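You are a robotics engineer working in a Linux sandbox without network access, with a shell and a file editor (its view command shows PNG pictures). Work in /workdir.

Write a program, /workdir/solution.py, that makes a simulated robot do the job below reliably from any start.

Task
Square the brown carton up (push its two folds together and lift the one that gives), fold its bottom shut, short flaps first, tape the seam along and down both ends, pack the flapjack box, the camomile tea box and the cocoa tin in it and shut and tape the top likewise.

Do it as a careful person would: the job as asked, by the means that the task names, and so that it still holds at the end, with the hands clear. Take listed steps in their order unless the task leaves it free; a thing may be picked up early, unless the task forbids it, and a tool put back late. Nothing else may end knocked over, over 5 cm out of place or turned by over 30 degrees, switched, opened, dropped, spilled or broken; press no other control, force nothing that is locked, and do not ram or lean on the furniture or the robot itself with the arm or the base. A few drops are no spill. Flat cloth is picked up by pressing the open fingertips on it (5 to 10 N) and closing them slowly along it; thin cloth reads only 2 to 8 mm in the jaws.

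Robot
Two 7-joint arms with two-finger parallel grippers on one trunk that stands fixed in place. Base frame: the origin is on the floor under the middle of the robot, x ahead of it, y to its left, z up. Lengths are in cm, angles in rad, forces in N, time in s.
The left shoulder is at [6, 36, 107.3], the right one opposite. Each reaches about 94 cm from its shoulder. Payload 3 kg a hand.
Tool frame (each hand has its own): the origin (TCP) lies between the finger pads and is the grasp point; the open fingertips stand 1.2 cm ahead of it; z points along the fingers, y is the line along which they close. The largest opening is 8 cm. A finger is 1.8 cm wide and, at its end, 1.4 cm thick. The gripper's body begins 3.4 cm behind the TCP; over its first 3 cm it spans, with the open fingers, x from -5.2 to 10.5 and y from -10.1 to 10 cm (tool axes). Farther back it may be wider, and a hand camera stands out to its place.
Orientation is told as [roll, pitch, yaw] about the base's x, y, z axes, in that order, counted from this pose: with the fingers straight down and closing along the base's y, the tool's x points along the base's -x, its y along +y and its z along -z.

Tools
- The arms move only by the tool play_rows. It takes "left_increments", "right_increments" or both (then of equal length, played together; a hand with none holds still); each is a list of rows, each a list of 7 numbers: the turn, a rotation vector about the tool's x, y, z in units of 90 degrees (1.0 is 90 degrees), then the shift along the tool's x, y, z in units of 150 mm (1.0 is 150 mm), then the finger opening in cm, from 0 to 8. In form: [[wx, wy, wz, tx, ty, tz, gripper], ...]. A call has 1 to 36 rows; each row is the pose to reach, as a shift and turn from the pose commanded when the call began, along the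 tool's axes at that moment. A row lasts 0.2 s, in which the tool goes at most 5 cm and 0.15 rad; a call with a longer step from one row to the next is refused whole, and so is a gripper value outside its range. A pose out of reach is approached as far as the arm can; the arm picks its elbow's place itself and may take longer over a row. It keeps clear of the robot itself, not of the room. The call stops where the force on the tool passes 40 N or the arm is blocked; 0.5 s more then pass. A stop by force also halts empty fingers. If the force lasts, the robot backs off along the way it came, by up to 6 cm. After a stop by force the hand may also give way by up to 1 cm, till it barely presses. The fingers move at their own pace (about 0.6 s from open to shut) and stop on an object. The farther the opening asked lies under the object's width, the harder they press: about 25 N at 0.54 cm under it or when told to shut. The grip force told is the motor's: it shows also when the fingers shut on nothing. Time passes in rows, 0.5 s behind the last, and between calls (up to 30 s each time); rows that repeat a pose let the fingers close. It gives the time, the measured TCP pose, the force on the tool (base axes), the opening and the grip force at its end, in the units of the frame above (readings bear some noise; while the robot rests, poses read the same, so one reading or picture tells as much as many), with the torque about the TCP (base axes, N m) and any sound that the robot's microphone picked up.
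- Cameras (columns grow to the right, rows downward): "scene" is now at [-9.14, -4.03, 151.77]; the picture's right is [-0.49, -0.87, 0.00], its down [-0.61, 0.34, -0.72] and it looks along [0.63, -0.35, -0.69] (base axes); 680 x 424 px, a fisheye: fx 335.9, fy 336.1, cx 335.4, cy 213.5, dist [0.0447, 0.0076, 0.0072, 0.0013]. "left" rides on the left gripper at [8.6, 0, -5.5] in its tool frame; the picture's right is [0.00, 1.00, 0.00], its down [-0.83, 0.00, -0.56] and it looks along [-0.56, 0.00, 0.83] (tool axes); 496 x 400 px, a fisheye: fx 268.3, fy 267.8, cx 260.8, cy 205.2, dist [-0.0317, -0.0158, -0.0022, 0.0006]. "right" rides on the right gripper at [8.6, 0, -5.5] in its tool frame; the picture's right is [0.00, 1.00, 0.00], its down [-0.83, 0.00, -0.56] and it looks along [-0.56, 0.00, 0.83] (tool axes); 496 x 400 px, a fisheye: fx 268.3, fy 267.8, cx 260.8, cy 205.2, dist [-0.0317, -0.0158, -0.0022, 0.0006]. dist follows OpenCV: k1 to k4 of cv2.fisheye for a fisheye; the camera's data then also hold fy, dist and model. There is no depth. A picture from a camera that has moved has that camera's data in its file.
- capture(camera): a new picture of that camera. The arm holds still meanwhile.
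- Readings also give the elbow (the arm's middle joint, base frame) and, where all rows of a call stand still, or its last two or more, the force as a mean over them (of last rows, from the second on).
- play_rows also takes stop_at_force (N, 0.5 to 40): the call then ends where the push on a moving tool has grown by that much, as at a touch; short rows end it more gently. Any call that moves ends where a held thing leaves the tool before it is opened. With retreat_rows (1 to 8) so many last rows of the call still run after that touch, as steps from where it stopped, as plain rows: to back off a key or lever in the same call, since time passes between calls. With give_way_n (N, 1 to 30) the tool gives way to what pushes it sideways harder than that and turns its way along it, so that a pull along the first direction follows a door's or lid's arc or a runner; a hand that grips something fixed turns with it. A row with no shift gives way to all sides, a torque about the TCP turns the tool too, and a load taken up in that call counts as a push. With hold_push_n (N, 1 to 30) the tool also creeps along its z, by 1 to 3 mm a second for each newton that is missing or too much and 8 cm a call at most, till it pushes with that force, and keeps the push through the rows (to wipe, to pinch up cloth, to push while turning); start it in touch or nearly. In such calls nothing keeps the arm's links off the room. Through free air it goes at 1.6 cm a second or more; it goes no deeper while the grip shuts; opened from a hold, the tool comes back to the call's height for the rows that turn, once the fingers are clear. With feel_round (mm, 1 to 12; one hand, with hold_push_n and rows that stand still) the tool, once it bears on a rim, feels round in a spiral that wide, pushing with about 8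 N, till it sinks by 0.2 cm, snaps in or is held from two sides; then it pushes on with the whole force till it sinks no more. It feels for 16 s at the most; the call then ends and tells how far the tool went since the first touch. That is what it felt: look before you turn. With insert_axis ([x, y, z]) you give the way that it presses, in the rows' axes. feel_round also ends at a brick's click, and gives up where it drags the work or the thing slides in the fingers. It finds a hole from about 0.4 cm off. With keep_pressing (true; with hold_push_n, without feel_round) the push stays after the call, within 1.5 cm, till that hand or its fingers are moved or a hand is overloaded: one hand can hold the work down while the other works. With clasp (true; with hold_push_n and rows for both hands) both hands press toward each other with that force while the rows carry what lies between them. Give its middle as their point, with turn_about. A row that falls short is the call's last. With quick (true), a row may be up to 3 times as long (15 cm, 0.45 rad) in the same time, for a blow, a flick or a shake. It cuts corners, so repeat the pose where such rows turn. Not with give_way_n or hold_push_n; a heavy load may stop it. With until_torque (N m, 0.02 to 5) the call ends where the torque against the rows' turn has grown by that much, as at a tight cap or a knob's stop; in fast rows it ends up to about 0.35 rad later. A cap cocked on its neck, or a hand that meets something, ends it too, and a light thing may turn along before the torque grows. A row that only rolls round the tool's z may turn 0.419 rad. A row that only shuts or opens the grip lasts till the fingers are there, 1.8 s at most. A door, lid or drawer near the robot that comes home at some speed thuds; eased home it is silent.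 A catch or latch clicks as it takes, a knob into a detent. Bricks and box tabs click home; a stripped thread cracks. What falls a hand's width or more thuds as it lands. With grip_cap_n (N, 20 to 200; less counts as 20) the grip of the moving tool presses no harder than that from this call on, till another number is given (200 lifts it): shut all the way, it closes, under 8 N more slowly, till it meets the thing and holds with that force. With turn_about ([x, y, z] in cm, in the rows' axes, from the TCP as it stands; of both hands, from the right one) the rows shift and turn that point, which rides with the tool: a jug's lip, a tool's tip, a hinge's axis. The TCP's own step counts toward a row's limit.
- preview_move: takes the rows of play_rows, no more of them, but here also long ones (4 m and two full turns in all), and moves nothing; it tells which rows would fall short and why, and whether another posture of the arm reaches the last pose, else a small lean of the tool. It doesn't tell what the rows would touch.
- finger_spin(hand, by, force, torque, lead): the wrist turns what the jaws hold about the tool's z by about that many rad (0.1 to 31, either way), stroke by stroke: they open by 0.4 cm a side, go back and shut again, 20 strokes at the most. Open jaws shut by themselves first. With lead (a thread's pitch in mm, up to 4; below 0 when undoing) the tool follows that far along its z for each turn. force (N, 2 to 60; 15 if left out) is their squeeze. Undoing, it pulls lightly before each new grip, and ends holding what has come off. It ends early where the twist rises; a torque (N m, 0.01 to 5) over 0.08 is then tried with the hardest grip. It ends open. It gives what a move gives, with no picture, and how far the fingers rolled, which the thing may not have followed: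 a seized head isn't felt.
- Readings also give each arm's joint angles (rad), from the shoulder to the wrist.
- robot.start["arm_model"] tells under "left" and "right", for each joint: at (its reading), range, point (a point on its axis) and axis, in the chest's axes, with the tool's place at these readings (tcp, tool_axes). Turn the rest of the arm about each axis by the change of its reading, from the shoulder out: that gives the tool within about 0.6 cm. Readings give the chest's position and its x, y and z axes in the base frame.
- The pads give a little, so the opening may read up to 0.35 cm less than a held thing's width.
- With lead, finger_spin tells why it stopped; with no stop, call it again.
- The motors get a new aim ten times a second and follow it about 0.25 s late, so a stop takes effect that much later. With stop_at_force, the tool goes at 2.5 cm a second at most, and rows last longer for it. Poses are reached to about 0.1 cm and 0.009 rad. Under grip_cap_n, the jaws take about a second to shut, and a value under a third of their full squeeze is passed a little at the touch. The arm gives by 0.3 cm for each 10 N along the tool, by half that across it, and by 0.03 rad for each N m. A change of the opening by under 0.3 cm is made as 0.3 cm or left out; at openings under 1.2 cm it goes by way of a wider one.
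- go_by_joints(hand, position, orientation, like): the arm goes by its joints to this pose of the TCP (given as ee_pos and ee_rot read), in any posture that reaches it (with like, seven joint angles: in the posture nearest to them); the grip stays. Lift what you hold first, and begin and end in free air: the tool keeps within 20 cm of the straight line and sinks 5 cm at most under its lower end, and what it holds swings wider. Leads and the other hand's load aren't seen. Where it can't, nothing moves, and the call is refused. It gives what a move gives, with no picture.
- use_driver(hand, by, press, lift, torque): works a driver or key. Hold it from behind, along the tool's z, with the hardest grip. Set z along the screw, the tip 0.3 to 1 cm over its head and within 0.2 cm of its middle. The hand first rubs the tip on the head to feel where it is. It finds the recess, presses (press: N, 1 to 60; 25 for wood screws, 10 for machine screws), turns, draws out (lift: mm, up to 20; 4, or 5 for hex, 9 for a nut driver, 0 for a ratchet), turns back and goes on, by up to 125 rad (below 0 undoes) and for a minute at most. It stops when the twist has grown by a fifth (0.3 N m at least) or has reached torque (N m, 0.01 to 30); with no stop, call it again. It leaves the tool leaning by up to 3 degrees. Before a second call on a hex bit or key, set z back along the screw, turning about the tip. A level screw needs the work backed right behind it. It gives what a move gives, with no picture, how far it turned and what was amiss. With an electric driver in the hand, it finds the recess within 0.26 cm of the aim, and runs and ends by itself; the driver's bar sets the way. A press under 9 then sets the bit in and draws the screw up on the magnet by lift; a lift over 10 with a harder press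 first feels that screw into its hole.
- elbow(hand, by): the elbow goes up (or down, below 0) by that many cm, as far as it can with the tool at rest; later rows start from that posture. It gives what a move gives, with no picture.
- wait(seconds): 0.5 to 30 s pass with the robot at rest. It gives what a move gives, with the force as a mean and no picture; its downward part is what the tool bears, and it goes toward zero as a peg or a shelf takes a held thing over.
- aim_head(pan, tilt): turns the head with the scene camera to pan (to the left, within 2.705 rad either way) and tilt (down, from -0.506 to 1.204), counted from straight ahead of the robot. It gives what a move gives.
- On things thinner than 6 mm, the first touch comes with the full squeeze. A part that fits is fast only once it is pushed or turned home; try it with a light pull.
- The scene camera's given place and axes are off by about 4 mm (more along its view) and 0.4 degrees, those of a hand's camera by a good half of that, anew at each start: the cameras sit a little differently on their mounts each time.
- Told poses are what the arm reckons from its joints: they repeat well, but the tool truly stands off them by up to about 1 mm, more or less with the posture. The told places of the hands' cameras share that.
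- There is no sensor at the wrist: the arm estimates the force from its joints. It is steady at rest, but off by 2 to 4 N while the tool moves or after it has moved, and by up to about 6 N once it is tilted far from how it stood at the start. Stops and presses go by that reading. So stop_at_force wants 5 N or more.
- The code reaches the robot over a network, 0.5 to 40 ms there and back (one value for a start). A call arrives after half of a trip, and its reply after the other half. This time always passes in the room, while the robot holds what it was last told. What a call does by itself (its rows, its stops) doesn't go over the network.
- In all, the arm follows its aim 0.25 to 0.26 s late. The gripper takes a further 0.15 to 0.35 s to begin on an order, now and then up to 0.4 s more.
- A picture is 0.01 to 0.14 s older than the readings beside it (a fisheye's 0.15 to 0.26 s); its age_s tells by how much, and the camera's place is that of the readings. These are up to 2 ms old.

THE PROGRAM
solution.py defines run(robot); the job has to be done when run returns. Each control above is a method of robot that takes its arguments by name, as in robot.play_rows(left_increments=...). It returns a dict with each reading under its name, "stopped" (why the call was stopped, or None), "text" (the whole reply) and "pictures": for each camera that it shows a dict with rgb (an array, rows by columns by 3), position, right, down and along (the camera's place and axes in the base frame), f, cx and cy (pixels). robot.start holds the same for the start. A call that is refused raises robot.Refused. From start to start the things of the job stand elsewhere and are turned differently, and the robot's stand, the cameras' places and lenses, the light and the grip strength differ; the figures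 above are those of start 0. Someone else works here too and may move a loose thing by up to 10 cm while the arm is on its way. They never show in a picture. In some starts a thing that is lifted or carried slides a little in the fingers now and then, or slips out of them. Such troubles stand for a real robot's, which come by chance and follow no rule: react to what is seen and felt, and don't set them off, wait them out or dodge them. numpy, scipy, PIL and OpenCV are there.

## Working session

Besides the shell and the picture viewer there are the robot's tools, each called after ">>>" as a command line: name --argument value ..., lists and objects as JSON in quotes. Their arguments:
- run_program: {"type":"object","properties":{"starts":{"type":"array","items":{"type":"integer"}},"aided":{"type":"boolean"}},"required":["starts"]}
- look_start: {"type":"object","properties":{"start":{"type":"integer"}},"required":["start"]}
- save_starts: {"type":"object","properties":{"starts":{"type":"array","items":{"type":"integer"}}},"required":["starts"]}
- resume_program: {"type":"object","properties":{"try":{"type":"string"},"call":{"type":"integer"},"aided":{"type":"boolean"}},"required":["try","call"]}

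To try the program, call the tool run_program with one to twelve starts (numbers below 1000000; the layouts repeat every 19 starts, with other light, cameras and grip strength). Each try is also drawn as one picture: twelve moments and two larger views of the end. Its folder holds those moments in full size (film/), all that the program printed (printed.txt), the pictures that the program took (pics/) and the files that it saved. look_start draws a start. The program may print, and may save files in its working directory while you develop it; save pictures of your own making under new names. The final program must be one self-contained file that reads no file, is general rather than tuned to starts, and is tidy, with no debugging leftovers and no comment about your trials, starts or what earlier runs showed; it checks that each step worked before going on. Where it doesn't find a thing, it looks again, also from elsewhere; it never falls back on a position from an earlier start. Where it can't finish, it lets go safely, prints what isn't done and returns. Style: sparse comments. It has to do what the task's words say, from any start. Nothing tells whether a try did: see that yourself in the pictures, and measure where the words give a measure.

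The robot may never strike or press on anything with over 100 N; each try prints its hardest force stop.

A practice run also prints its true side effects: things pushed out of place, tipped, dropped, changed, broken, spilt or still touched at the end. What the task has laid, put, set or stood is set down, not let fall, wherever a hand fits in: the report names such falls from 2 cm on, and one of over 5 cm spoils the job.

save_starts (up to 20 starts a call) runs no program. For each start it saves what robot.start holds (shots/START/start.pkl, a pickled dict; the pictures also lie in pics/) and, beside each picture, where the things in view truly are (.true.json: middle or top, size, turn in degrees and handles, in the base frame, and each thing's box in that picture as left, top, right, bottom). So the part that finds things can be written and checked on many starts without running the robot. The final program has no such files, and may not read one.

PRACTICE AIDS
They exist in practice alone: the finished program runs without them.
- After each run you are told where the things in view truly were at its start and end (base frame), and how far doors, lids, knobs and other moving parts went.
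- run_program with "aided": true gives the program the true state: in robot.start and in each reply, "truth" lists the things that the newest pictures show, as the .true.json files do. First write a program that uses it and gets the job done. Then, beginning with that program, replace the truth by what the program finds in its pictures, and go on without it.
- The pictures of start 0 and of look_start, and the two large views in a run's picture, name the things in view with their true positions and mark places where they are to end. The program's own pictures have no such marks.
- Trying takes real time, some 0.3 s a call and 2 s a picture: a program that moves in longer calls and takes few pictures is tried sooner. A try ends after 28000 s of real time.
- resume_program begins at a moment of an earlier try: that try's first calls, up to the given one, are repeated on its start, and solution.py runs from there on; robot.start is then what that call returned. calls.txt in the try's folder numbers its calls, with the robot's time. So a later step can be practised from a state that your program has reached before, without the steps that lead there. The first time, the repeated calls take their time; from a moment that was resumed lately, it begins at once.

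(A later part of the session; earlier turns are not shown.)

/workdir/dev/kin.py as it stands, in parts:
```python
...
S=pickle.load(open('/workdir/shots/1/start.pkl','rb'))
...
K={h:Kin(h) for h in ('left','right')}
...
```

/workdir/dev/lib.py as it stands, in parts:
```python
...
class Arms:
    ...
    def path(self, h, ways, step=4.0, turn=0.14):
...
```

View /tmp/a.png

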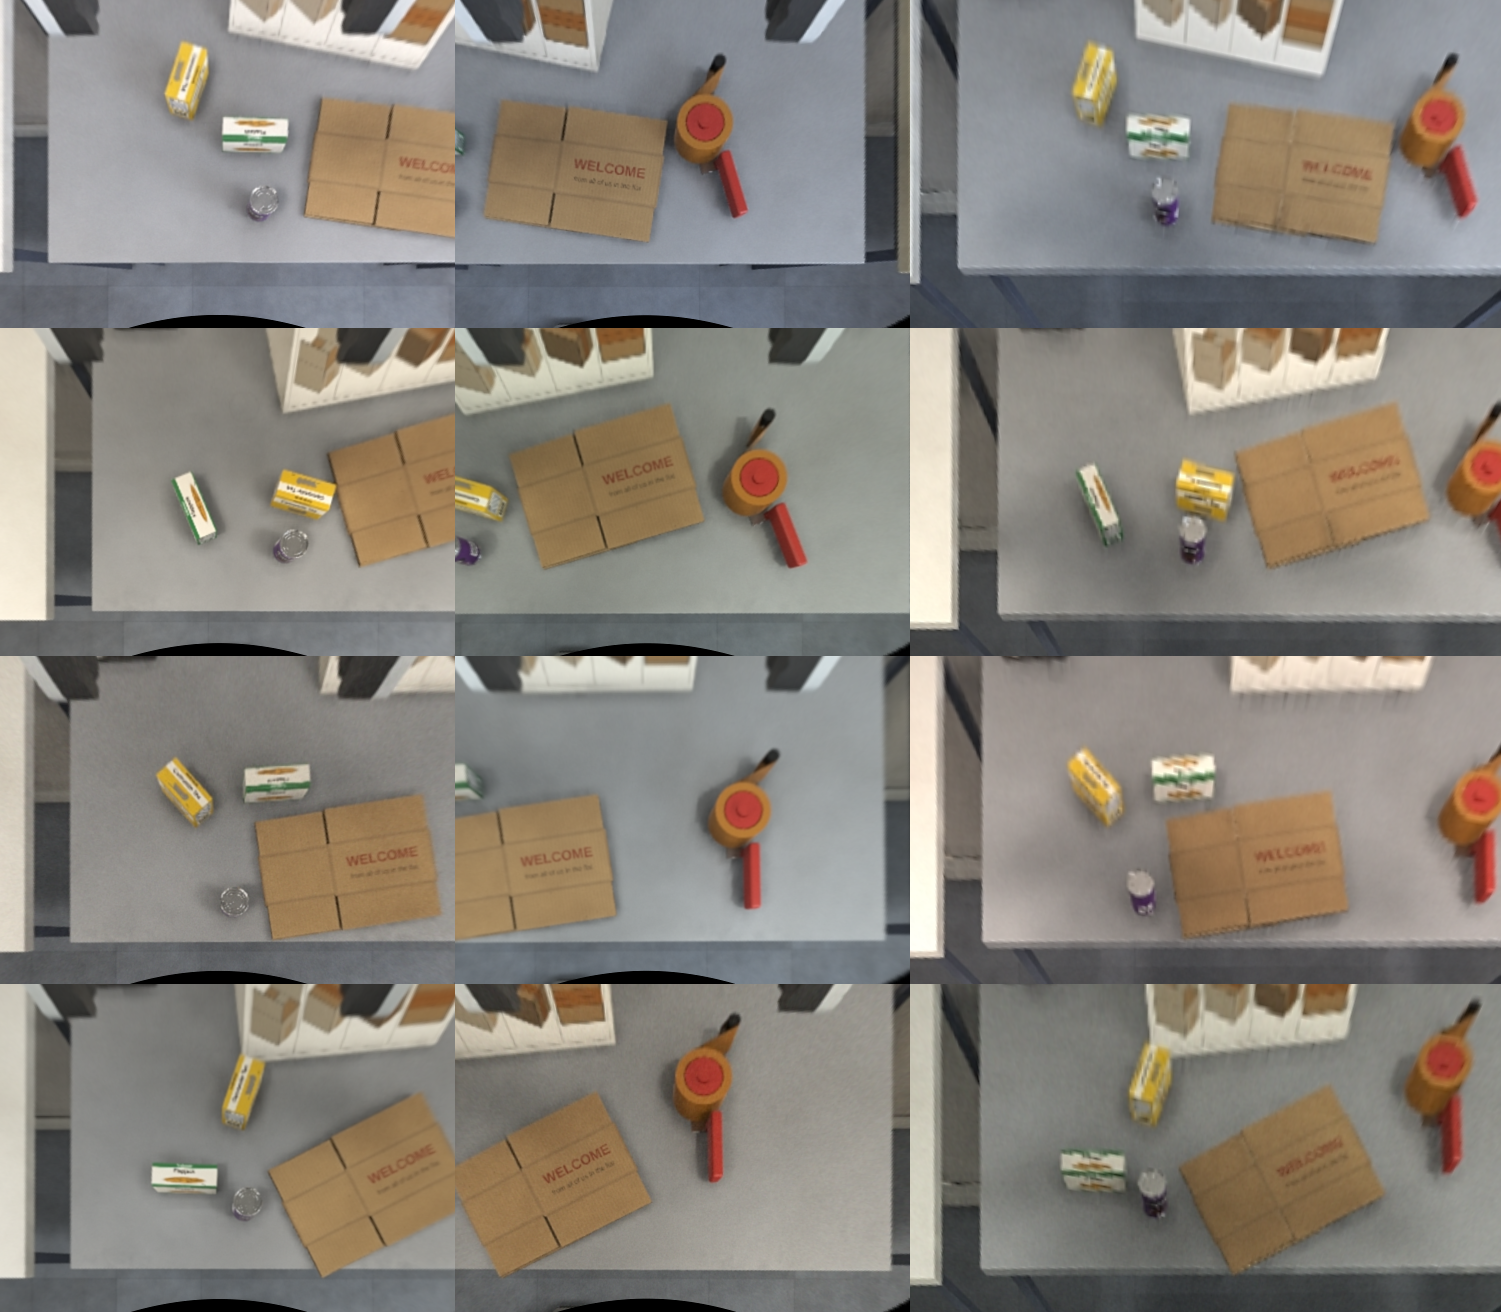

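```bash
cd /workdir; for r in 021 022 023 024 027 042; do echo "== $r"; cut -c1-190 runs/${r}_start1/printed.txt | head -24; done; head -c 600 runs/049_start1/calls.txt; ls runs/049_start1
```

```text
== 021
flat bw=178 ([66.1, -10.5, 74.2], -90.0, 0) FL [-0.2  2.  -0.4] FR [-1.4  1.5 -0.2]
left off lw=91 ([66.2, -10.6, 74.2], -90.0, 0) FL [-1.6  3.3  1.3] FR [-0.9  0.9 17.3]
pressed lw=91 ([66.2, -10.6, 74.2], -90.0, 0) FL [-2.4  2.4 16.6] FR [ 0.3 -1.  16.1]
right off lw=90 ([66.2, -10.6, 74.2], -90.0, 0) FL [-3.1  0.5 17.1] FR [ 0.6  0.1 -0.6]
ready lw=90 ([66.2, -10.6, 74.2], -90.0, 0) FL [-3.5 -0.3 17. ] FR [ 0.8 -2.5  1.6]
10 lw=90 rbf=10 ([66.2, -10.5, 74.2], -90.0, 0) FL [-3.9  1.5 17.3] FR [ 1.2 -7.4  1.5]
30 lw=90 rbf=26 ([66.2, -10.4, 74.2], -91.0, 0) FL [-1.5  3.1 16.7] FR [-0.2 -8.6  1.6]
50 lw=90 rbf=46 ([66.2, -10.4, 74.2], -91.0, 0) FL [-1.3  3.7 16.8] FR [ -1.  -10.1   1.4]
70 lw=90 rbf=66 ([66.2, -10.4, 74.2], -91.0, 0) FL [ 0.   2.2 16.4] FR [-4.  -6.4  4.3]
90 lw=90 rbf=81 ([66.4, -10.4, 74.2], -90.0, 0) FL [ 2.3  0.4 15.1] FR [-5.6 -4.1  2.6]
100 lw=89 rbf=78 ([66.9, -10.2, 74.2], -88.0, 0) FL [ 3.8 -0.9 14.7] FR [-7.  -2.2  4.8]
108 lw=88 rbf=77 ([67.1, -10.0, 74.2], -86.0, 0) FL [ 4.9 -1.  15.5] FR [-5.6 -1.4  2. ]
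left off lw=87 rbf=66 ([67.6, -9.2, 74.2], -83.0, 0) FL [-0.4  1.1 -0.2] FR [-2.1 -1.2  2.4]
100 bbf=-1 lw=87 rbf=62 ([67.7, -9.2, 74.2], -82.0, 0) FL [-0.2  0.7  0.1] FR [-0.5 -0.1  3.2]
90 bbf=-1 lw=87 rbf=62 ([67.7, -9.2, 74.2], -82.0, 0) FL [ 0.   1.  -0.6] FR [-2.1 -1.   2. ]
70 bbf=-1 lw=87 rbf=62 ([67.7, -9.2, 74.2], -82.0, 0) FL [-0.1  0.8 -0.3] FR [-0.7 -1.8  0.1]
50 bbf=-1 lw=87 rbf=62 ([67.7, -9.2, 74.2], -82.0, 0) FL [-0.2  0.8 -0.4] FR [ 1.3 -2.3  1.6]
20 bbf=-1 lw=87 rbf=62 ([67.7, -9.2, 74.2], -82.0, 0) FL [0.  0.5 0.2] FR [ 0.5 -2.1  0.3]
== 022
 bbf=-1 lw=87 rbf=62 ([67.7, -9.2, 74.2], -82.0, 0) FL [-0.6  1.  -0.1] FR [-0.4 -1.9  0.1]
in | l p[54.99, 24.99, 108.06] rpy[0.0, -0.0, 0.0] F[-2.1, -0.1, 0.0] w8.02 gf0 | r p[57.44, -19.52, 89.56] rpy[90.0, -0.0, -37.0] F[-2.7, -0.8, 1.7] w3.00 gf0 
pinched | l p[55.0, 24.99, 108.05] rpy[0.0, -0.0, 0.0] F[-1.9, -0.1, -0.1] w8.02 gf0 | r p[57.45, -19.52, 89.57] rpy[90.0, -0.0, -37.0] F[-2.5, -1.1, 1.9] w0.34 gf22 
 lw=87 rbf=62 ([67.7, -9.2, 74.2], -82.0, 0) FL [-1.9 -0.1 -0.1] FR [-2.5 -1.1  1.9]
hang | l p[54.98, 25.0, 108.06] rpy[0.0, -0.0, 0.0] F[-0.8, 1.2, 0.5] w8.02 gf0 | r p[73.77, -18.88, 101.67] rpy[1.0, 45.0, -90.0] F[0.8, 1.3, -0.2] w0.34 gf22 
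 bbf=-5 lw=84 rbf=57 ([59.2, -9.3, 88.8], -90.0, 85) FL [-0.8  1.2  0.5] FR [ 0.8  1.3 -0.2]
    {'brown carton': ([59.2, -9.3, 88.8], None), 'back wall': ([74.4, -10.9, 90.2], [-0.09, 0.0, 1.0]), 'left wall': ([66.9, 1.1, 89.5], [-0.09, 0.0, 1.0])}
down | l p[55.0, 25.0, 108.06] rpy[0.0, -0.0, 0.0] F[-0.8, 0.2, 0.1] w8.02 gf0 | r p[73.83, -18.87, 98.74] rpy[-0.0, 45.0, -90.0] F[2.1, -0.4, 1.0] w0.34 gf22 
 ftf=2 lw=87 rbf=57 ([58.6, -9.9, 87.1], -90.0, 90) FL [-0.8  0.2  0.1] FR [ 2.1 -0.4  1. ]
    {'brown carton': ([58.6, -9.9, 87.1], None), 'back wall': ([73.9, -10.8, 87.2], [-0.01, 0.0, 1.0]), 'left wall': ([66.3, 0.8, 87.2], [-0.01, 0.0, 1.0])}
open bbf=-1 ftf=2 lw=86 rbf=57 ([58.5, -9.8, 87.1], -90.0, 90) FL [-0.6  0.2  0.1] FR [ 1.6  0.1 -0.8]
    {'brown carton': ([58.5, -9.8, 87.1], None), 'back wall': ([73.8, -10.9, 87.1], [0.0, 0.0, 1.0]), 'left wall': ([66.2, 0.9, 87.1], [0.0, 0.0, 1.0])}
clear bbf=-1 lw=86 rbf=57 ([58.5, -9.8, 87.1], -90.0, 90) FL [1.  0.5 0.8] FR [-0.4  1.1 -2.5]
    {'brown carton': ([58.5, -9.8, 87.1], None), 'left wall': ([66.2, 0.9, 87.1], [0.0, 0.0, 1.0]), 'back wall': ([73.8, -10.9, 87.1], [0.0, 0.0, 1.0])}
== 023
turned bbf=-1 lw=86 rbf=57 rw=86 ([64.7, -0.3, 87.1], 180.0, 90) FL [ 0.3 -0.2  0.2] FR [-1.7  2.1 -1.1]
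    {'brown carton': ([64.7, -0.3, 87.1], None), 'back wall': ([63.7, -15.6, 87.1], [0.0, 0.0, 1.0]), 'right wall': ([53.0, -8.0, 87.1], [0.0, 0.0, 1.0]), 'left wall': ([75.4, -8.0, 87.1], [
[-2.18671248e-16  9.84807753e-01  1.73648178e-01]
SHORT left [ 75.4  -7.3 101.6] [ 71.8  -2.  105.5] 15 ['n: row 11 (row 11: the arm is stretched; short by 3.3 cm and 0.14 rad)']
SHORT left [ 75.4  -7.3 100.7] [ 71.9  -2.2 105.1] 14 ['n: row 2 (row 2: the arm is stretched; short by 0.6 cm and 0.017 rad)']
0 bbf=-1 lw=86 rbf=57 rw=86 ([64.7, -0.3, 87.1], 180.0, 90) FL [-0.7  0.8  0.3] FR [-1.4  2.5 -1.4]
SHORT left [ 74.4  -7.3 100.6] [ 71.8  -2.4 104.8] 13 ['n: row 2 (row 2: the arm is stretched; short by 0.6 cm and 0.017 rad)']
8 bbf=-1 lw=86 rbf=57 rw=86 ([64.7, -0.3, 87.1], 180.0, 90) FL [0.7 0.8 0.1] FR [-1.   2.9 -0.7]
SHORT left [ 73.5  -7.3 100.4] [ 71.8  -2.6 104.5] 12 ['n: row 2 (row 2: the arm is stretched; short by 0.6 cm and 0.017 rad)']
16 bbf=-1 lw=86 rbf=57 rw=86 ([64.7, -0.3, 87.1], 180.0, 90) FL [-0.5  0.6 -1.3] FR [-1.2  2.5 -0.6]
SHORT left [ 72.4  -7.3 100.1] [ 71.7  -3.2 103.8] 11 ['n: row 3 (row 3: the arm is stretched; short by 0.6 cm and 0.017 rad)']
25 bbf=-1 lw=86 rbf=57 rw=86 ([64.7, -0.3, 87.1], 180.0, 90) FL [-0.1  0.8  0.9] FR [-1.4  3.2 -0.6]
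SHORT left [70.7 -7.3 99.3] [ 70.8  -5.9 100.5] 3 ['n: row 10 (row 10: the arm is stretched; short by 0.5 cm and 0.017 rad)']
40 bbf=-1 lw=86 rbf=57 rw=86 ([64.7, -0.3, 87.1], 180.0, 90) FL [0.1 0.5 0.9] FR [-2.1  3.   0.3]
60 bbf=-1 lw=86 rbf=57 rw=86 ([64.7, -0.3, 87.1], 180.0, 90) FL [-0.7 -1.   0.3] FR [-1.9  2.8  0.3]
80 bbf=-2 btf=1 lbf=1 lw=86 rbf=56 rw=86 ([64.7, -0.5, 87.1], 180.0, 90) FL [-0.6  0.6 18.5] FR [-1.8  2.9  0.4]
92 bbf=-4 btf=2 lbf=40 lw=86 rbf=66 rw=86 ([67.5, -0.9, 88.9], -180.0, 91) FL [-1.3  1.1 21.6] FR [-1.7  3.   0.2]
85 bbf=-4 btf=1 lbf=42 lw=86 rbf=65 rw=86 ([67.5, -0.7, 89.0], -180.0, 91) FL [ 0.7 -0.1  9.1] FR [-2.   2.9  0.2]
75 bbf=-3 lbf=29 lw=85 rbf=58 rw=85 ([66.8, -0.7, 88.6], -179.0, 91) FL [ 0.7 -1.2  5.8] FR [-1.7  2.9  0.2]
60 bbf=-3 lbf=18 lw=85 rbf=58 rw=85 ([64.2, -0.6, 87.1], -178.0, 90) FL [ 0.5 -0.1 -0.7] FR [-2.   3.1  0.3]
SHORT left [70.9 -7.3 98.4] [70.5 -7.2 98. ] 0 ['n: row 4 (row 4: the arm is stretched; short by 0.6 cm and 0.0 rad)']
45 bbf=-3 lbf=18 lw=85 rbf=58 rw=85 ([64.2, -0.6, 87.1], -178.0, 90) FL [ 0.4  0.4 -0.6] FR [-1.5  2.8  0.3]
SHORT left [72.3 -7.3 99.4] [70.5 -7.2 98.2] 0 ['n: row 1 (row 1: the arm is stretched; short by 0.4 cm and 0.0 rad)']
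30 bbf=-3 lbf=18 lw=85 rbf=58 rw=85 ([64.2, -0.6, 87.1], -178.0, 90) FL [-0.7  0.7  0. ] FR [-1.8  2.9  0.3]
== 024
turned bbf=-3 lw=85 rbf=56 rw=85 ([58.7, -9.7, 87.1], -25.0, 90) FL [-1.2  1.3  0.8] FR [ 1.   1.2 -0.1]
   M [62.55 -3.05 74.  ] yaw -25.0
[0.41619774 0.89253894 0.17364818]
0 bbf=-3 ftf=1 lw=85 rbf=56 rw=85 ([58.6, -9.8, 87.2], -25.0, 90) FL [-0.8  0.5 12. ] FR [ 0.3  1.4 -1.1]
8 bbf=-3 lbf=8 lw=85 rbf=56 rw=85 ([58.7, -9.7, 87.1], -25.0, 90) FL [ 0.   0.  10.7] FR [-0.2  1.3 -0.6]
16 bbf=-1 lbf=15 lw=85 rbf=41 rw=85 ([58.7, -9.7, 87.1], -25.0, 90) FL [-1.2  1.5 11.2] FR [-0.1  1.3 -0.5]
25 bbf=-2 lbf=24 lw=84 rbf=41 rw=84 ([58.8, -9.4, 87.1], -25.0, 90) FL [-1.2 -0.2  8.7] FR [ 0.   1.1 -0.4]
40 bbf=-2 fbf=-2 lbf=39 lw=84 rbf=41 rw=84 ([58.9, -9.2, 87.1], -24.0, 90) FL [ 0.  -0.5  6.6] FR [-0.9  1.3  0. ]
60 bbf=-2 fbf=-5 lbf=59 lw=84 rbf=41 rw=84 ([58.5, -9.0, 87.1], -26.0, 90) FL [0.7 0.8 8.3] FR [-0.9  1.2  0.2]
80 bbf=-1 fbf=-2 lbf=79 lw=87 rbf=41 rw=87 ([58.0, -9.1, 87.1], -27.0, 90) FL [-1.4 -0.1  4. ] FR [-0.8  1.3  0. ]
92 bbf=-1 fbf=-2 lbf=88 lw=87 rbf=43 rw=87 ([57.9, -9.1, 87.2], -27.0, 90) FL [-1.4  2.2 10.1] FR [-0.6  1.2 -0.2]
85 bbf=-1 fbf=-2 lbf=85 lw=87 rbf=41 rw=87 ([57.9, -9.0, 87.1], -27.0, 90) FL [ 0.3  1.5 -0.4] FR [-0.7  1.3 -0.1]
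75 bbf=-1 fbf=-2 lbf=76 lw=87 rbf=41 rw=87 ([58.0, -9.0, 87.1], -27.0, 90) FL [0.8 1.6 0.1] FR [-0.6  1.3 -0.1]
60 bbf=-1 fbf=-2 lbf=64 lw=86 rbf=41 rw=86 ([57.9, -8.9, 87.1], -27.0, 90) FL [-0.6  0.2 -0.7] FR [-0.6  1.4  0. ]
45 bbf=-1 fbf=-2 lbf=61 lw=86 rbf=41 rw=86 ([57.9, -8.9, 87.1], -27.0, 90) FL [-1.   0.3 -0.8] FR [-0.6  1.6  0. ]
30 bbf=-1 fbf=-2 lbf=61 lw=86 rbf=41 rw=86 ([57.9, -8.9, 87.1], -27.0, 90) FL [ 1.2  0.5 -1.7] FR [-0.5  1.7  0. ]
 bbf=-1 fbf=-2 lbf=61 lw=86 rbf=41 rw=86 ([57.9, -8.9, 87.1], -27.0, 90) FL [-0.2  0.3 -0.3] FR [-0.4  1.8  0.3]
   M [61.8 -2.3 74. ] yaw -27.0
== 027
-1 bbf=-1 fbf=-1 lbf=97 lw=87 rbf=96 rw=87 ([57.0, -9.2, 87.1], -30.0, 90) FL [ 1.  -0.2  5.9] FR [-0.7  0.9  1.3]
-1.8 bbf=-1 btf=1 fbf=-1 lbf=105 lw=87 rbf=104 rw=87 ([57.0, -9.2, 87.1], -30.0, 90) FL [1.2 0.1 7. ] FR [-0.8  0.5  1.6]
-2.6 btf=1 fbf=-1 lbf=108 lw=87 rbf=107 rw=87 ([57.0, -9.2, 87.1], -30.0, 90) FL [ 0.   1.8 16.8] FR [-0.8  0.4  1.6]
0 btf=1 lbf=108 lw=87 rbf=107 rw=87 ([57.0, -9.2, 87.1], -30.0, 90) FL [ 0.7  0.  15.5] FR [-3.5 -2.1 11.8]
7 btf=2 fbf=6 lbf=108 lw=87 rbf=107 rw=87 ([57.0, -9.1, 87.1], -30.0, 90) FL [ 0.7  0.4 15.8] FR [-4.1  0.4 15.8]
14 btf=2 fbf=12 lbf=108 lw=87 rbf=107 rw=87 ([57.0, -9.1, 87.1], -30.0, 90) FL [ 0.4  2.1 16. ] FR [-3.3 -0.9 16.7]
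22 btf=2 fbf=20 lbf=108 lw=87 rbf=107 rw=87 ([57.0, -9.1, 87.1], -30.0, 90) FL [-0.1  2.2 16.4] FR [-0.1 -1.  14. ]
32 fbf=31 lbf=108 lw=87 rbf=107 rw=87 ([57.0, -9.2, 87.1], -30.0, 90) FL [-0.7  1.2 16.7] FR [1.4 0.5 9.2]
42 fbf=41 lbf=108 lw=87 rbf=107 rw=87 ([57.0, -9.2, 87.1], -30.0, 90) FL [-0.8  2.2 14.8] FR [-0.6  1.9  9. ]
left up fbf=43 ftf=1 lbf=89 lw=87 rbf=84 rw=87 ([56.9, -9.3, 87.1], -30.0, 90) FL [0.4 0.1 0.7] FR [0.8 3.1 7. ]
left up fbf=43 ftf=2 lbf=89 lw=87 rbf=84 rw=87 ([56.9, -9.3, 87.1], -30.0, 90) FL [-0.1  0.6 -0.9] FR [0.9 1.8 6. ]
60 fbf=60 lbf=89 lw=87 rbf=86 rw=87 ([57.1, -9.0, 87.1], -30.0, 90) FL [-0.9 -0.4  0.3] FR [-1.5  1.7  5.1]
75 fbf=77 ftf=2 lbf=89 lw=87 rbf=88 rw=87 ([56.9, -9.3, 87.1], -30.0, 90) FL [-0.9 -0.5  0.4] FR [-1.2  1.   4.6]
90 fbf=90 ftf=10 lbf=90 lw=87 rbf=90 rw=87 ([56.2, -10.4, 87.0], -30.0, 89) FL [-0.8 -0.5  0.3] FR [-0.8  2.3  6.2]
0 fbf=90 ftf=10 lbf=90 lw=87 rbf=90 rw=87 ([56.2, -10.4, 87.0], -30.0, 89) FL [-0.3  2.5  1.3] FR [-1.6  2.8  6. ]
7 fbf=90 ftf=10 lbf=90 lw=87 rbf=90 rw=87 ([56.2, -10.4, 87.0], -30.0, 89) FL [0.7 2.1 0.5] FR [-1.8  2.2  6. ]
14 bbf=7 fbf=90 ftf=10 lbf=90 lw=87 rbf=90 rw=87 ([56.2, -10.5, 87.0], -30.0, 89) FL [1.4 4.5 1.7] FR [-3.2  0.4  6.7]
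25 bbf=16 fbf=90 ftf=10 lbf=90 lw=87 rbf=90 rw=87 ([56.2, -10.6, 87.0], -30.0, 89) FL [2.2 6.3 2.3] FR [-5.2 -1.6  7.5]
42 bbf=35 fbf=90 ftf=11 lbf=90 lw=87 rbf=90 rw=87 ([56.1, -10.6, 87.0], -30.0, 89) FL [2.4 6.3 1.1] FR [-5.8 -2.   6.7]
60 bbf=55 fbf=90 ftf=11 lbf=90 lw=87 rbf=90 rw=87 ([56.1, -10.6, 87.0], -30.0, 89) FL [2.1 8.3 3.2] FR [-4.5 -1.9  6.1]
75 bbf=72 fbf=90 ftf=11 lbf=90 lw=87 rbf=90 rw=87 ([56.2, -10.5, 87.0], -30.0, 90) FL [2.9 1.7 7.5] FR [-1.   1.   4.8]
90 bbf=90 fbf=90 ftf=5 lbf=90 lw=87 rbf=90 rw=87 ([56.6, -9.9, 87.1], -30.0, 90) FL [-3.6 -2.5  8.9] FR [0.5 4.3 5.8]
free bbf=44 fbf=53 ftf=2 lbf=89 lw=87 rbf=89 rw=87 ([56.6, -9.9, 87.1], -30.0, 90) FL [-0.9  2.  -0.9] FR [0.3 1.7 1. ]
   M [60.75 -3.4  74.  ] yaw -30.0
== 042
[-0.562  1.475  1.222  1.346 -0.276  1.218 -1.742] [-0.499  0.649  0.565  2.372  2.009  1.19  -3.108]
0.5 | l p[67.35, 5.21, 85.35] rpy[-0.0, -60.0, -119.0] F[-1.5, 4.4, 1.5] w0.00 gf15 | r p[57.93, -11.76, 85.53] rpy[175.0, -90.0, -114.0] F[-1.7, -3.4, 2.8] w8.02 gf0 
-0.1 | l p[67.06, 4.78, 85.33] rpy[-0.0, -60.0, -119.0] F[0.8, 6.6, 0.7] w0.00 gf16 | r p[58.15, -11.35, 85.5] rpy[161.0, -90.0, -100.0] F[-2.0, -6.1, 2.4] w8.02 gf0 
-0.35 | l p[67.12, 4.78, 85.41] rpy[0.0, -60.0, -119.0] F[3.1, 10.4, 0.9] w0.00 gf15 | r p[58.23, -11.35, 85.51] rpy[157.0, -90.0, -96.0] F[-4.5, -10.4, 3.4] w8.02 gf0 
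45 bbf=90 btf=1 lw=87 ([59.8, -10.6, 92.3], -30.0, 91) FL [2.7 9.5 0. ] FR [-4.3 -8.4  0.5]
[-0.543  0.559  0.726  2.353  2.098  1.08  -2.25 ]
90 bbf=90 btf=1 lw=87 rbf=90 rw=87 ([60.3, -11.0, 86.4], -151.0, 90) FL [1.9 7.2 1.5] FR [-3.9 -7.9  1.6]
[-0.583  0.752  0.738  2.29   2.03   1.033 -1.578]
135 bbf=90 btf=1 fbf=90 lbf=90 lw=87 rbf=90 rw=87 ([60.2, -10.9, 87.0], 151.0, 90) FL [2.4 7.8 0.1] FR [-4.9 -8.3  2.1]
[-0.688  0.763  0.852  2.302  2.009  0.96  -0.794]
180 bbf=90 btf=1 lbf=90 lw=87 rw=87 ([59.2, -10.4, 80.4], 151.0, 91) FL [2.  9.1 1.5] FR [-6.  -6.6  1.4]
[-0.689  0.977  0.819  2.217  1.925  0.916 -0.112]
set bbf=90 btf=1 lbf=90 lw=87 rw=87 ([59.3, -10.3, 79.7], 151.0, 90) FL [2.8 9.6 1.4] FR [-4.4 -8.2  3.7]
free bbf=90 btf=1 lbf=90 lw=87 rw=87 ([59.2, -10.4, 79.7], 151.0, 90) FL [-1.4  1.4  2.5] FR [ 0.4 -2.   2. ]
 bbf=90 btf=1 lbf=90 lw=87 rw=87 ([59.2, -10.4, 79.7], 151.0, 90) FL [-0.1  3.9  0.6] FR [-0.9 -3.5  4.1]
    {'brown carton': ([59.2, -10.4, 79.7], None), 'back wall': ([66.1, 3.4, 79.7], [0.0, 0.0, -1.0]), 'right wall': ([52.9, 2.0, 79.7], [0.0, 0.0, -1.0]), 'left wall': ([72.4, -9.0, 79.7], [
1 1.2 s aim_head
2 4.0 s play_rows
3 5.6 s play_rows
4 9.4 s play_rows
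5 10.5 s play_rows
6 11.8 s play_rows
7 15.8 s play_rows
8 17.7 s play_rows
9 22.2 s play_rows
10 23.3 s play_rows
11 24.6 s play_rows
12 28.3 s play_rows
13 30.2 s play_rows
14 33.5 s play_rows
15 34.8 s play_rows
16 35.7 s play_rows
17 38.2 s play_rows
18 39.1 s play_rows
19 40.3 s play_rows
20 41.6 s play_rows
21 44.2 s play_rows
22 44.2 s capture
23 47.1 s play_rows
24 48.8 s play_rows
25 49.8 s play_rows
26 51.3 s play_rows
27 52.2 s play_rows
28 53.2 s play_rows
29 54.1 s play_rows
30 55.3 s play_rows
31 56.6 s play_rcalls.txt
film
film.png
pics
printed.txt
solution.py
```

```bash
cd /workdir; for r in 040 041 049; do echo "== $r"; cut -c1-150 runs/${r}_start1/printed.txt | head -36; done; grep -h -o "| r .* gf[0-9]* .\+" runs/*/printed.txt | sed 's/.*gf[0-9]* //' | sort | uniq -c | sort -rn | head; python - <<'E'
import sys; sys.path.insert(0,'/workdir/dev')
from kin import *
print(K['left'].rng.T, K['right'].rng.T, S.keys())
E
```

```text
== 040
13.3 -5.0 -70: F-2,-2 T-0.05 w2.20 q13.19,-4.92 L-7,36  
11.8 -5.0 -70: F-0,-4 T-0.15 w2.20 q12.52,-4.88 L-5,9 r stop
12.2 -5.0 -70: F8,-3 T-0.23 w2.20 q12.47,-5.03 L-6,27  
12.2 -3.5 -74: F7,-4 T-0.50 w2.20 q12.48,-3.70 L-6,27  
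12.2 -2.0 -78: F7,-2 T-0.32 w2.20 q12.50,-2.08 L-7,27 r 
12.2 -0.1 -82: F7,-2 T-0.00 w2.20 q12.46,-0.17 L-7,27 r 
12.1 0.5 -58: F-1,-2 T-0.18 w2.20 q12.03,0.60 L-6,27 r 
11.8 0.8 -28: F-0,-0 T-0.00 w2.20 q11.67,0.85 L-7,27  
11.3 0.9 0: F1,0 T-0.08 w2.20 q11.15,1.07 L-7,28  
7.0 0.9 2: F0,8 T0.15 w2.20 q6.79,1.21 L-6,27 r 
3.0 0.9 2: F1,4 T0.24 w2.20 q2.79,1.21 L-7,27 rr 
mid FR[ 0.2 -2.3  3.7] FL[-4.4  5.2 27.2] T[ 0.05 -0.05  0.26] w2.20 c[-4.   1.7 -0.9] piv -12.5 tw 10.5 bbf=90 fbf=90 ftf=1 ([56.8, -8.9, 87.1], -32.
 | l p[64.95, 2.95, 94.3] rpy[0.0, -50.0, -123.0] F[-0.7, 1.5, 20.1] w4.03 gf0 | r p[66.17, -5.76, 112.33] rpy[175.0, 76.0, 52.0] F[-1.3, -2.4, 6.5] w
-4.0 0.9 2: F-0,7 T0.15 w2.20 q-4.21,1.22 L-2,20 r 
-10.5 0.9 2: F1,6 T0.08 w2.20 q-10.71,1.20 L-2,20 rr 
-12.3 0.9 2: F-0,0 T0.15 w2.20 q-12.42,1.04 L-2,20  
-13.3 0.9 20: F-0,-2 T0.10 w2.20 q-13.42,1.05 L-1,21  
-13.5 -0.3 82: F-1,-0 T0.18 w2.32 q-13.61,-0.30 L-1,20  
-11.8 -0.3 82: F-1,2 T0.20 w2.32 q-12.23,-0.24 L-1,4 r stop
-11.9 -0.3 82: F-6,2 T0.53 w2.32 q-12.16,-0.31 L-3,16  
-11.9 -2.0 82: F-5,1 T0.34 w2.32 q-12.12,-1.98 L-3,15 r 
-11.9 -4.0 82: F-4,1 T0.45 w2.32 q-12.10,-3.98 L-3,15 r 
-11.9 -5.5 82: F-6,1 T0.44 w2.32 q-12.09,-5.42 L-3,15  
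-12.2 -5.5 60: F1,-0 T0.14 w2.32 q-12.08,-5.38 L-1,16  
-12.2 -5.5 48: F1,-1 T0.22 w2.32 q-12.07,-5.41 L-0,16  
-12.2 -5.5 42: F1,-2 T0.24 w2.32 q-12.11,-5.40 L-1,17  
-12.2 -5.5 36: F-3,1 T0.42 w2.32 q-12.24,-5.46 L-1,16  
-14.9 -5.5 36: F-1,-2 T0.23 w2.32 q-14.84,-5.39 L-1,16  
-14.9 3.0 20: F-1,-1 T0.30 w2.24 q-14.86,3.07 L-1,16  
done FR[-2.5 -1.9 -1.4] FL[ 0.3  2.7 16.2] T[-0.03 -0.3   0.3 ] w2.24 c[-4.2  1.6 -0.8] piv -11.9 tw 9.4 bbf=90 fbf=90 ftf=1 ([57.0, -9.1, 87.1], -32.
look FR[-2.  -1.8 -0.5] FL[-2.2  3.2  0.6] T[ 0.06 -0.37  0.33] w2.20 c[-4.1  1.7 -0.9] piv -12.1 tw 10.5 bbf=90 btf=1 fbf=90 ftf=1 ([57.0, -9.1, 87.1
SHORT left [75.4 -1.7 96.7] [70.8  0.  98.6] 14 ['n: row 10 (row 10: the arm is stretched; short by 2.8 cm and 0.122 rad)']
look FR[-3.3 -1.2 -0.8] FL[0.4 0.8 0.2] T[-0.13 -0.34  0.25] w2.20 c[-4.1  1.7 -0.9] piv -12.6 tw 10.7 bbf=90 btf=1 fbf=90 ftf=1 ([57.0, -9.1, 87.1], 
== 041
-11.8 -5.5 70: F-3,-1 T0.65 w2.32 q-11.82,-5.63  
-11.8 -5.5 60: F-0,-1 T0.29 w2.32 q-11.66,-5.52  
-11.8 -5.5 52: F0,-2 T0.25 w2.32 q-11.55,-5.50  
-11.8 -5.5 45: F-1,-2 T0.25 w2.32 q-11.57,-5.43  
-11.8 -5.5 38: F-6,1 T0.58 w2.32 q-11.97,-5.50 S 
-11.8 -5.5 31: F-4,2 T0.51 w2.32 q-11.90,-5.50  
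-11.8 -5.5 24: F-6,6 T0.76 w2.32 q-11.99,-5.30  
-14.0 -5.5 30: F-1,-1 T0.22 w2.28 q-13.73,-5.54  
-17.0 -5.5 30: F-1,-1 T0.18 w2.28 q-16.80,-5.51  
-20.0 -5.0 30: F-0,-2 T0.15 w2.28 q-19.82,-4.99  
-20.0 3.0 10: F1,-1 T0.26 w2.20 q-19.73,3.01  
down FR[-1.   1.9  0.6] FL[-0.8  1.8  1.5] T[-0.16 -0.17 -0.21] w6.00 c[-4.2  1.6 -0.7] piv -13.9 tw 11.1 bbf=90 fbf=90 ftf=1 ([58.5, -10.0, 87.1], -2
 bbf=90 fbf=90 ftf=1 lbf=90 lw=87 rw=87 ([58.5, -10.0, 87.1], -29.0, 90) FL [-0.6  2.3  0.8] FR [ 0.6  0.9 -2. ]
   M [62.5  -3.45 74.  ] yaw -29.0
solution.py:299: UserWarning: Gimbal lock detected. Setting third angle to zero since it is not possible to uniquely determine all angles.
  A.jump('right',r[0]-t*5+Z*12,RR,like=[-0.45,0.7,0.55,2.35,2.1,1.2,-3.1]); print(A.joints('right'))
[-0.653  0.159  0.654  2.599  2.004  1.297 -2.808]
SHORT left [69.   8.2 85.5] [68.6  8.1 98.1] 45 ['n: row 18 (row 18: joint 2, 7 at its end (1 is at the shoulder); short by 0.3 cm and 0.122 rad)']
SHORT left [67.3  5.2 85.5] [68.4  8.1 98. ] 45 ['n: row 1 (row 1: joint 2, 7 at its end (1 is at the shoulder); short by 0.4 cm and 0.035 rad)']
Traceback (most recent call last):
  File "solution.py", line 302, in run
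    l,r=both(0,85.5,gap); A.both([l],[r],step=0.5); A.say(gap)
                                                    ~~~~~^^^^^
  File "solution.py", line 132, in say
    s += ' | %s p%s rpy%s F%s w%.2f gf%.0f' % (h[0], np.round(self.pos(h), 2).tolist(), np.round(np.degrees(self.last[h + '_ee_rot'])).tolist(), np.ro
TypeError: unsupported operand type(s) for +=: 'float' and 'str'
== 049
 bbf=90 btf=90 fbf=90 ftf=90 lbf=90 ltf=90 lw=87 rbf=90 rtf=90 rw=87 ([60.3, -9.6, 79.7], 149.0, 90) FL [-3.7  2.7 13.3] FR [0.8 3.1 0.9]
   M [63.95 -2.85 74.  ] items {'camo': (np.float64(0.8), np.float64(1.6), 76.7, 0), 'coco': (np.float64(-7.2), np.float64(0.9), 77.5, 0)}
 | l p[55.81, -0.12, 86.9] rpy[-0.0, -41.0, -28.0] F[-5.1, 4.3, 26.2] w2.51 gf0 | r p[58.26, -21.31, 96.85] rpy[-0.0, -25.0, 62.0] F[1.2, 3.1, 1.4] w0
raised FR[-0.1  0.5 -4.2] FL[-4.   3.6 25.4] T[ 0.05  0.2  -0.  ] w2.20 c[-4.1  1.8 -1. ] piv -13.5 tw 10.9 btf=90 fbf=90 ftf=90 ([60.3, -9.6, 79.7], 
ready FR[-1.7 -4.  -1.8] FL[-4.4  3.  26.2] T[ 0.11 -0.33 -0.06] w2.20 c[-4.1  1.7 -0.9] piv -13.1 tw 11.0 btf=90 fbf=90 ftf=90 ([60.3, -9.6, 79.7], 1
14.0 -4.6 -66: F0,2 T0.01 w2.20 q14.08,-4.76 L-5,26  
11.8 -4.6 -66: F-1,-1 T-0.05 w2.20 q12.62,-4.83 L-5,6 r stop
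12.3 -4.6 -66: F7,-2 T-0.36 w2.20 q12.59,-4.75 L-8,21  
12.3 -3.6 -70: F6,-2 T-0.43 w2.20 q12.54,-3.81 L-8,20  
12.3 -2.4 -75: F7,4 T-0.25 w2.24 q12.57,-2.36 L-7,20 r 
12.3 -1.0 -79: F6,2 T-0.40 w2.24 q12.61,-1.03 L-9,20 r 
12.3 -0.1 -81: F9,-1 T-0.31 w2.24 q12.59,-0.30 L-9,20  
12.2 0.5 -58: F0,-3 T-0.08 w2.24 q12.18,0.52 L-8,20  
11.9 0.8 -28: F-1,-3 T0.10 w2.20 q11.79,1.04 L-8,20  
11.4 0.9 0: F1,-0 T0.12 w2.20 q11.22,1.11 L-8,20 r 
7.0 0.9 2: F-2,4 T0.26 w2.20 q6.77,1.25 L-8,19 r 
3.0 0.9 2: F0,5 T0.19 w2.20 q2.83,1.25 L-8,19 r 
mid FR[-1.3 -3.   5.3] FL[-4.7  7.4 19.3] T[ 0.11 -0.42  0.23] w2.20 c[-4.1  1.8 -1. ] piv -13.5 tw 11.0 btf=90 fbf=90 ftf=90 ([60.2, -9.7, 79.7], 149
-4.0 0.9 2: F1,2 T0.11 w2.20 q-4.17,1.26 L-1,17 r 
-10.5 0.9 2: F-1,-0 T0.18 w2.20 q-10.50,1.29 L-2,16 r 
-12.3 0.9 2: F-2,-2 T0.09 w2.20 q-12.33,1.31 L-2,16  
-13.3 0.9 20: F0,-1 T0.18 w2.20 q-13.36,1.37 L-1,16  
-13.5 -0.3 82: F0,-0 T0.16 w2.36 q-13.55,0.11 L-2,15 r 
-11.8 -0.3 82: F-1,-1 T0.29 w2.36 q-12.33,0.05 L-2,2 r stop
-12.0 -0.3 82: F-6,-0 T0.56 w2.36 q-12.31,-0.40 L-2,14  
-12.0 -2.0 82: F-3,0 T0.42 w2.36 q-12.18,-2.10 L-2,14 r 
-12.0 -4.0 82: F-4,-1 T0.49 w2.36 q-12.18,-4.12 L-2,14 r 
-12.0 -5.5 82: F-4,-1 T0.50 w2.36 q-12.18,-5.56 L-2,14 rS 
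-12.0 -5.5 60: F-2,-3 T0.23 w2.36 q-11.87,-5.36 L-2,14  
-12.0 -5.5 45: F0,-2 T0.21 w2.36 q-11.88,-5.36 L-2,14  
-12.0 -5.5 38: F-1,2 T0.35 w2.36 q-12.06,-5.42 L-2,14  
-12.0 -5.5 32: F-7,4 T0.64 w2.36 q-12.40,-5.38 L-2,14  
-12.0 -5.5 26: F-7,4 T0.64 w2.36 q-12.45,-5.36 L-0,14  
-15.0 -5.5 36: F1,-1 T0.23 w2.32 q-14.91,-5.49 L-2,14  
-17.0 2.0 10: F-1,0 T0.27 w2.20 q-16.81,2.06 L-1,13 S 
down FR[-1.5  0.1  0. ] FL[-0.7  2.4  1.6] T[-0.17  0.01 -0.05] w6.04 c[ 9.4 -2.7  2.5] piv -23.2 tw -68.5 btf=90 fbf=90 ftf=90 ([61.3, -10.3, 79.7], 
      3 stopped in row 3 (left hand): the arm was blocked (hand on something outside); the commanded pose is now the measured one
      1 stopped in row 7 (left hand): the force on the tool passed its limit at 49 N (the readings are from after the stop); the commanded pose is now the measured one
      1 stopped in row 7 (left hand): the force on the tool passed its limit at 46 N (the readings are from after the stop); the commanded pose is now the measured one
      1 stopped in row 4 (right hand): the force on the tool changed by as much as was asked; the commanded pose now lies on the row's line, as far along as the tool got
      1 stopped in row 2 (left hand): the arm was blocked (hand on something outside); the commanded pose is now the measured one
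      1 stopped in row 12 (left hand): the force on the tool passed its limit at 58 N (the readings are from after the stop); the commanded pose is now the measured one
      1 stopped in row 12 (left hand): the force on the tool passed its limit at 50 N (the readings are from after the stop); the commanded pose is now the measured one
[[-2.86234 -1.72788 -2.86234  0.10472 -2.86234 -0.57596 -3.64774]
 [ 2.86234  1.72788  2.86234  3.03687  2.86234  3.12414  2.07694]] [[-2.86234 -1.72788 -2.86234  0.10472 -2.86234 -0.57596 -3.64774]
 [ 2.86234  1.72788  2.86234  3.03687  2.86234  3.12414  2.07694]] dict_keys(['stopped', 'text', 'clock', 'left_ee_pos', 'left_ee_rot', 'left_contact_force', 'left_torque', 'left_width', 'left_grip_force', 'left_joint angles', 'left_elbow', 'right_ee_pos', 'right_ee_rot', 'right_contact_force', 'right_torque', 'right_width', 'right_grip_force', 'right_joint angles', 'right_elbow', 'chest position', 'chest axes', 'head pan, tilt', 'pictures', 'arm_model'])
```

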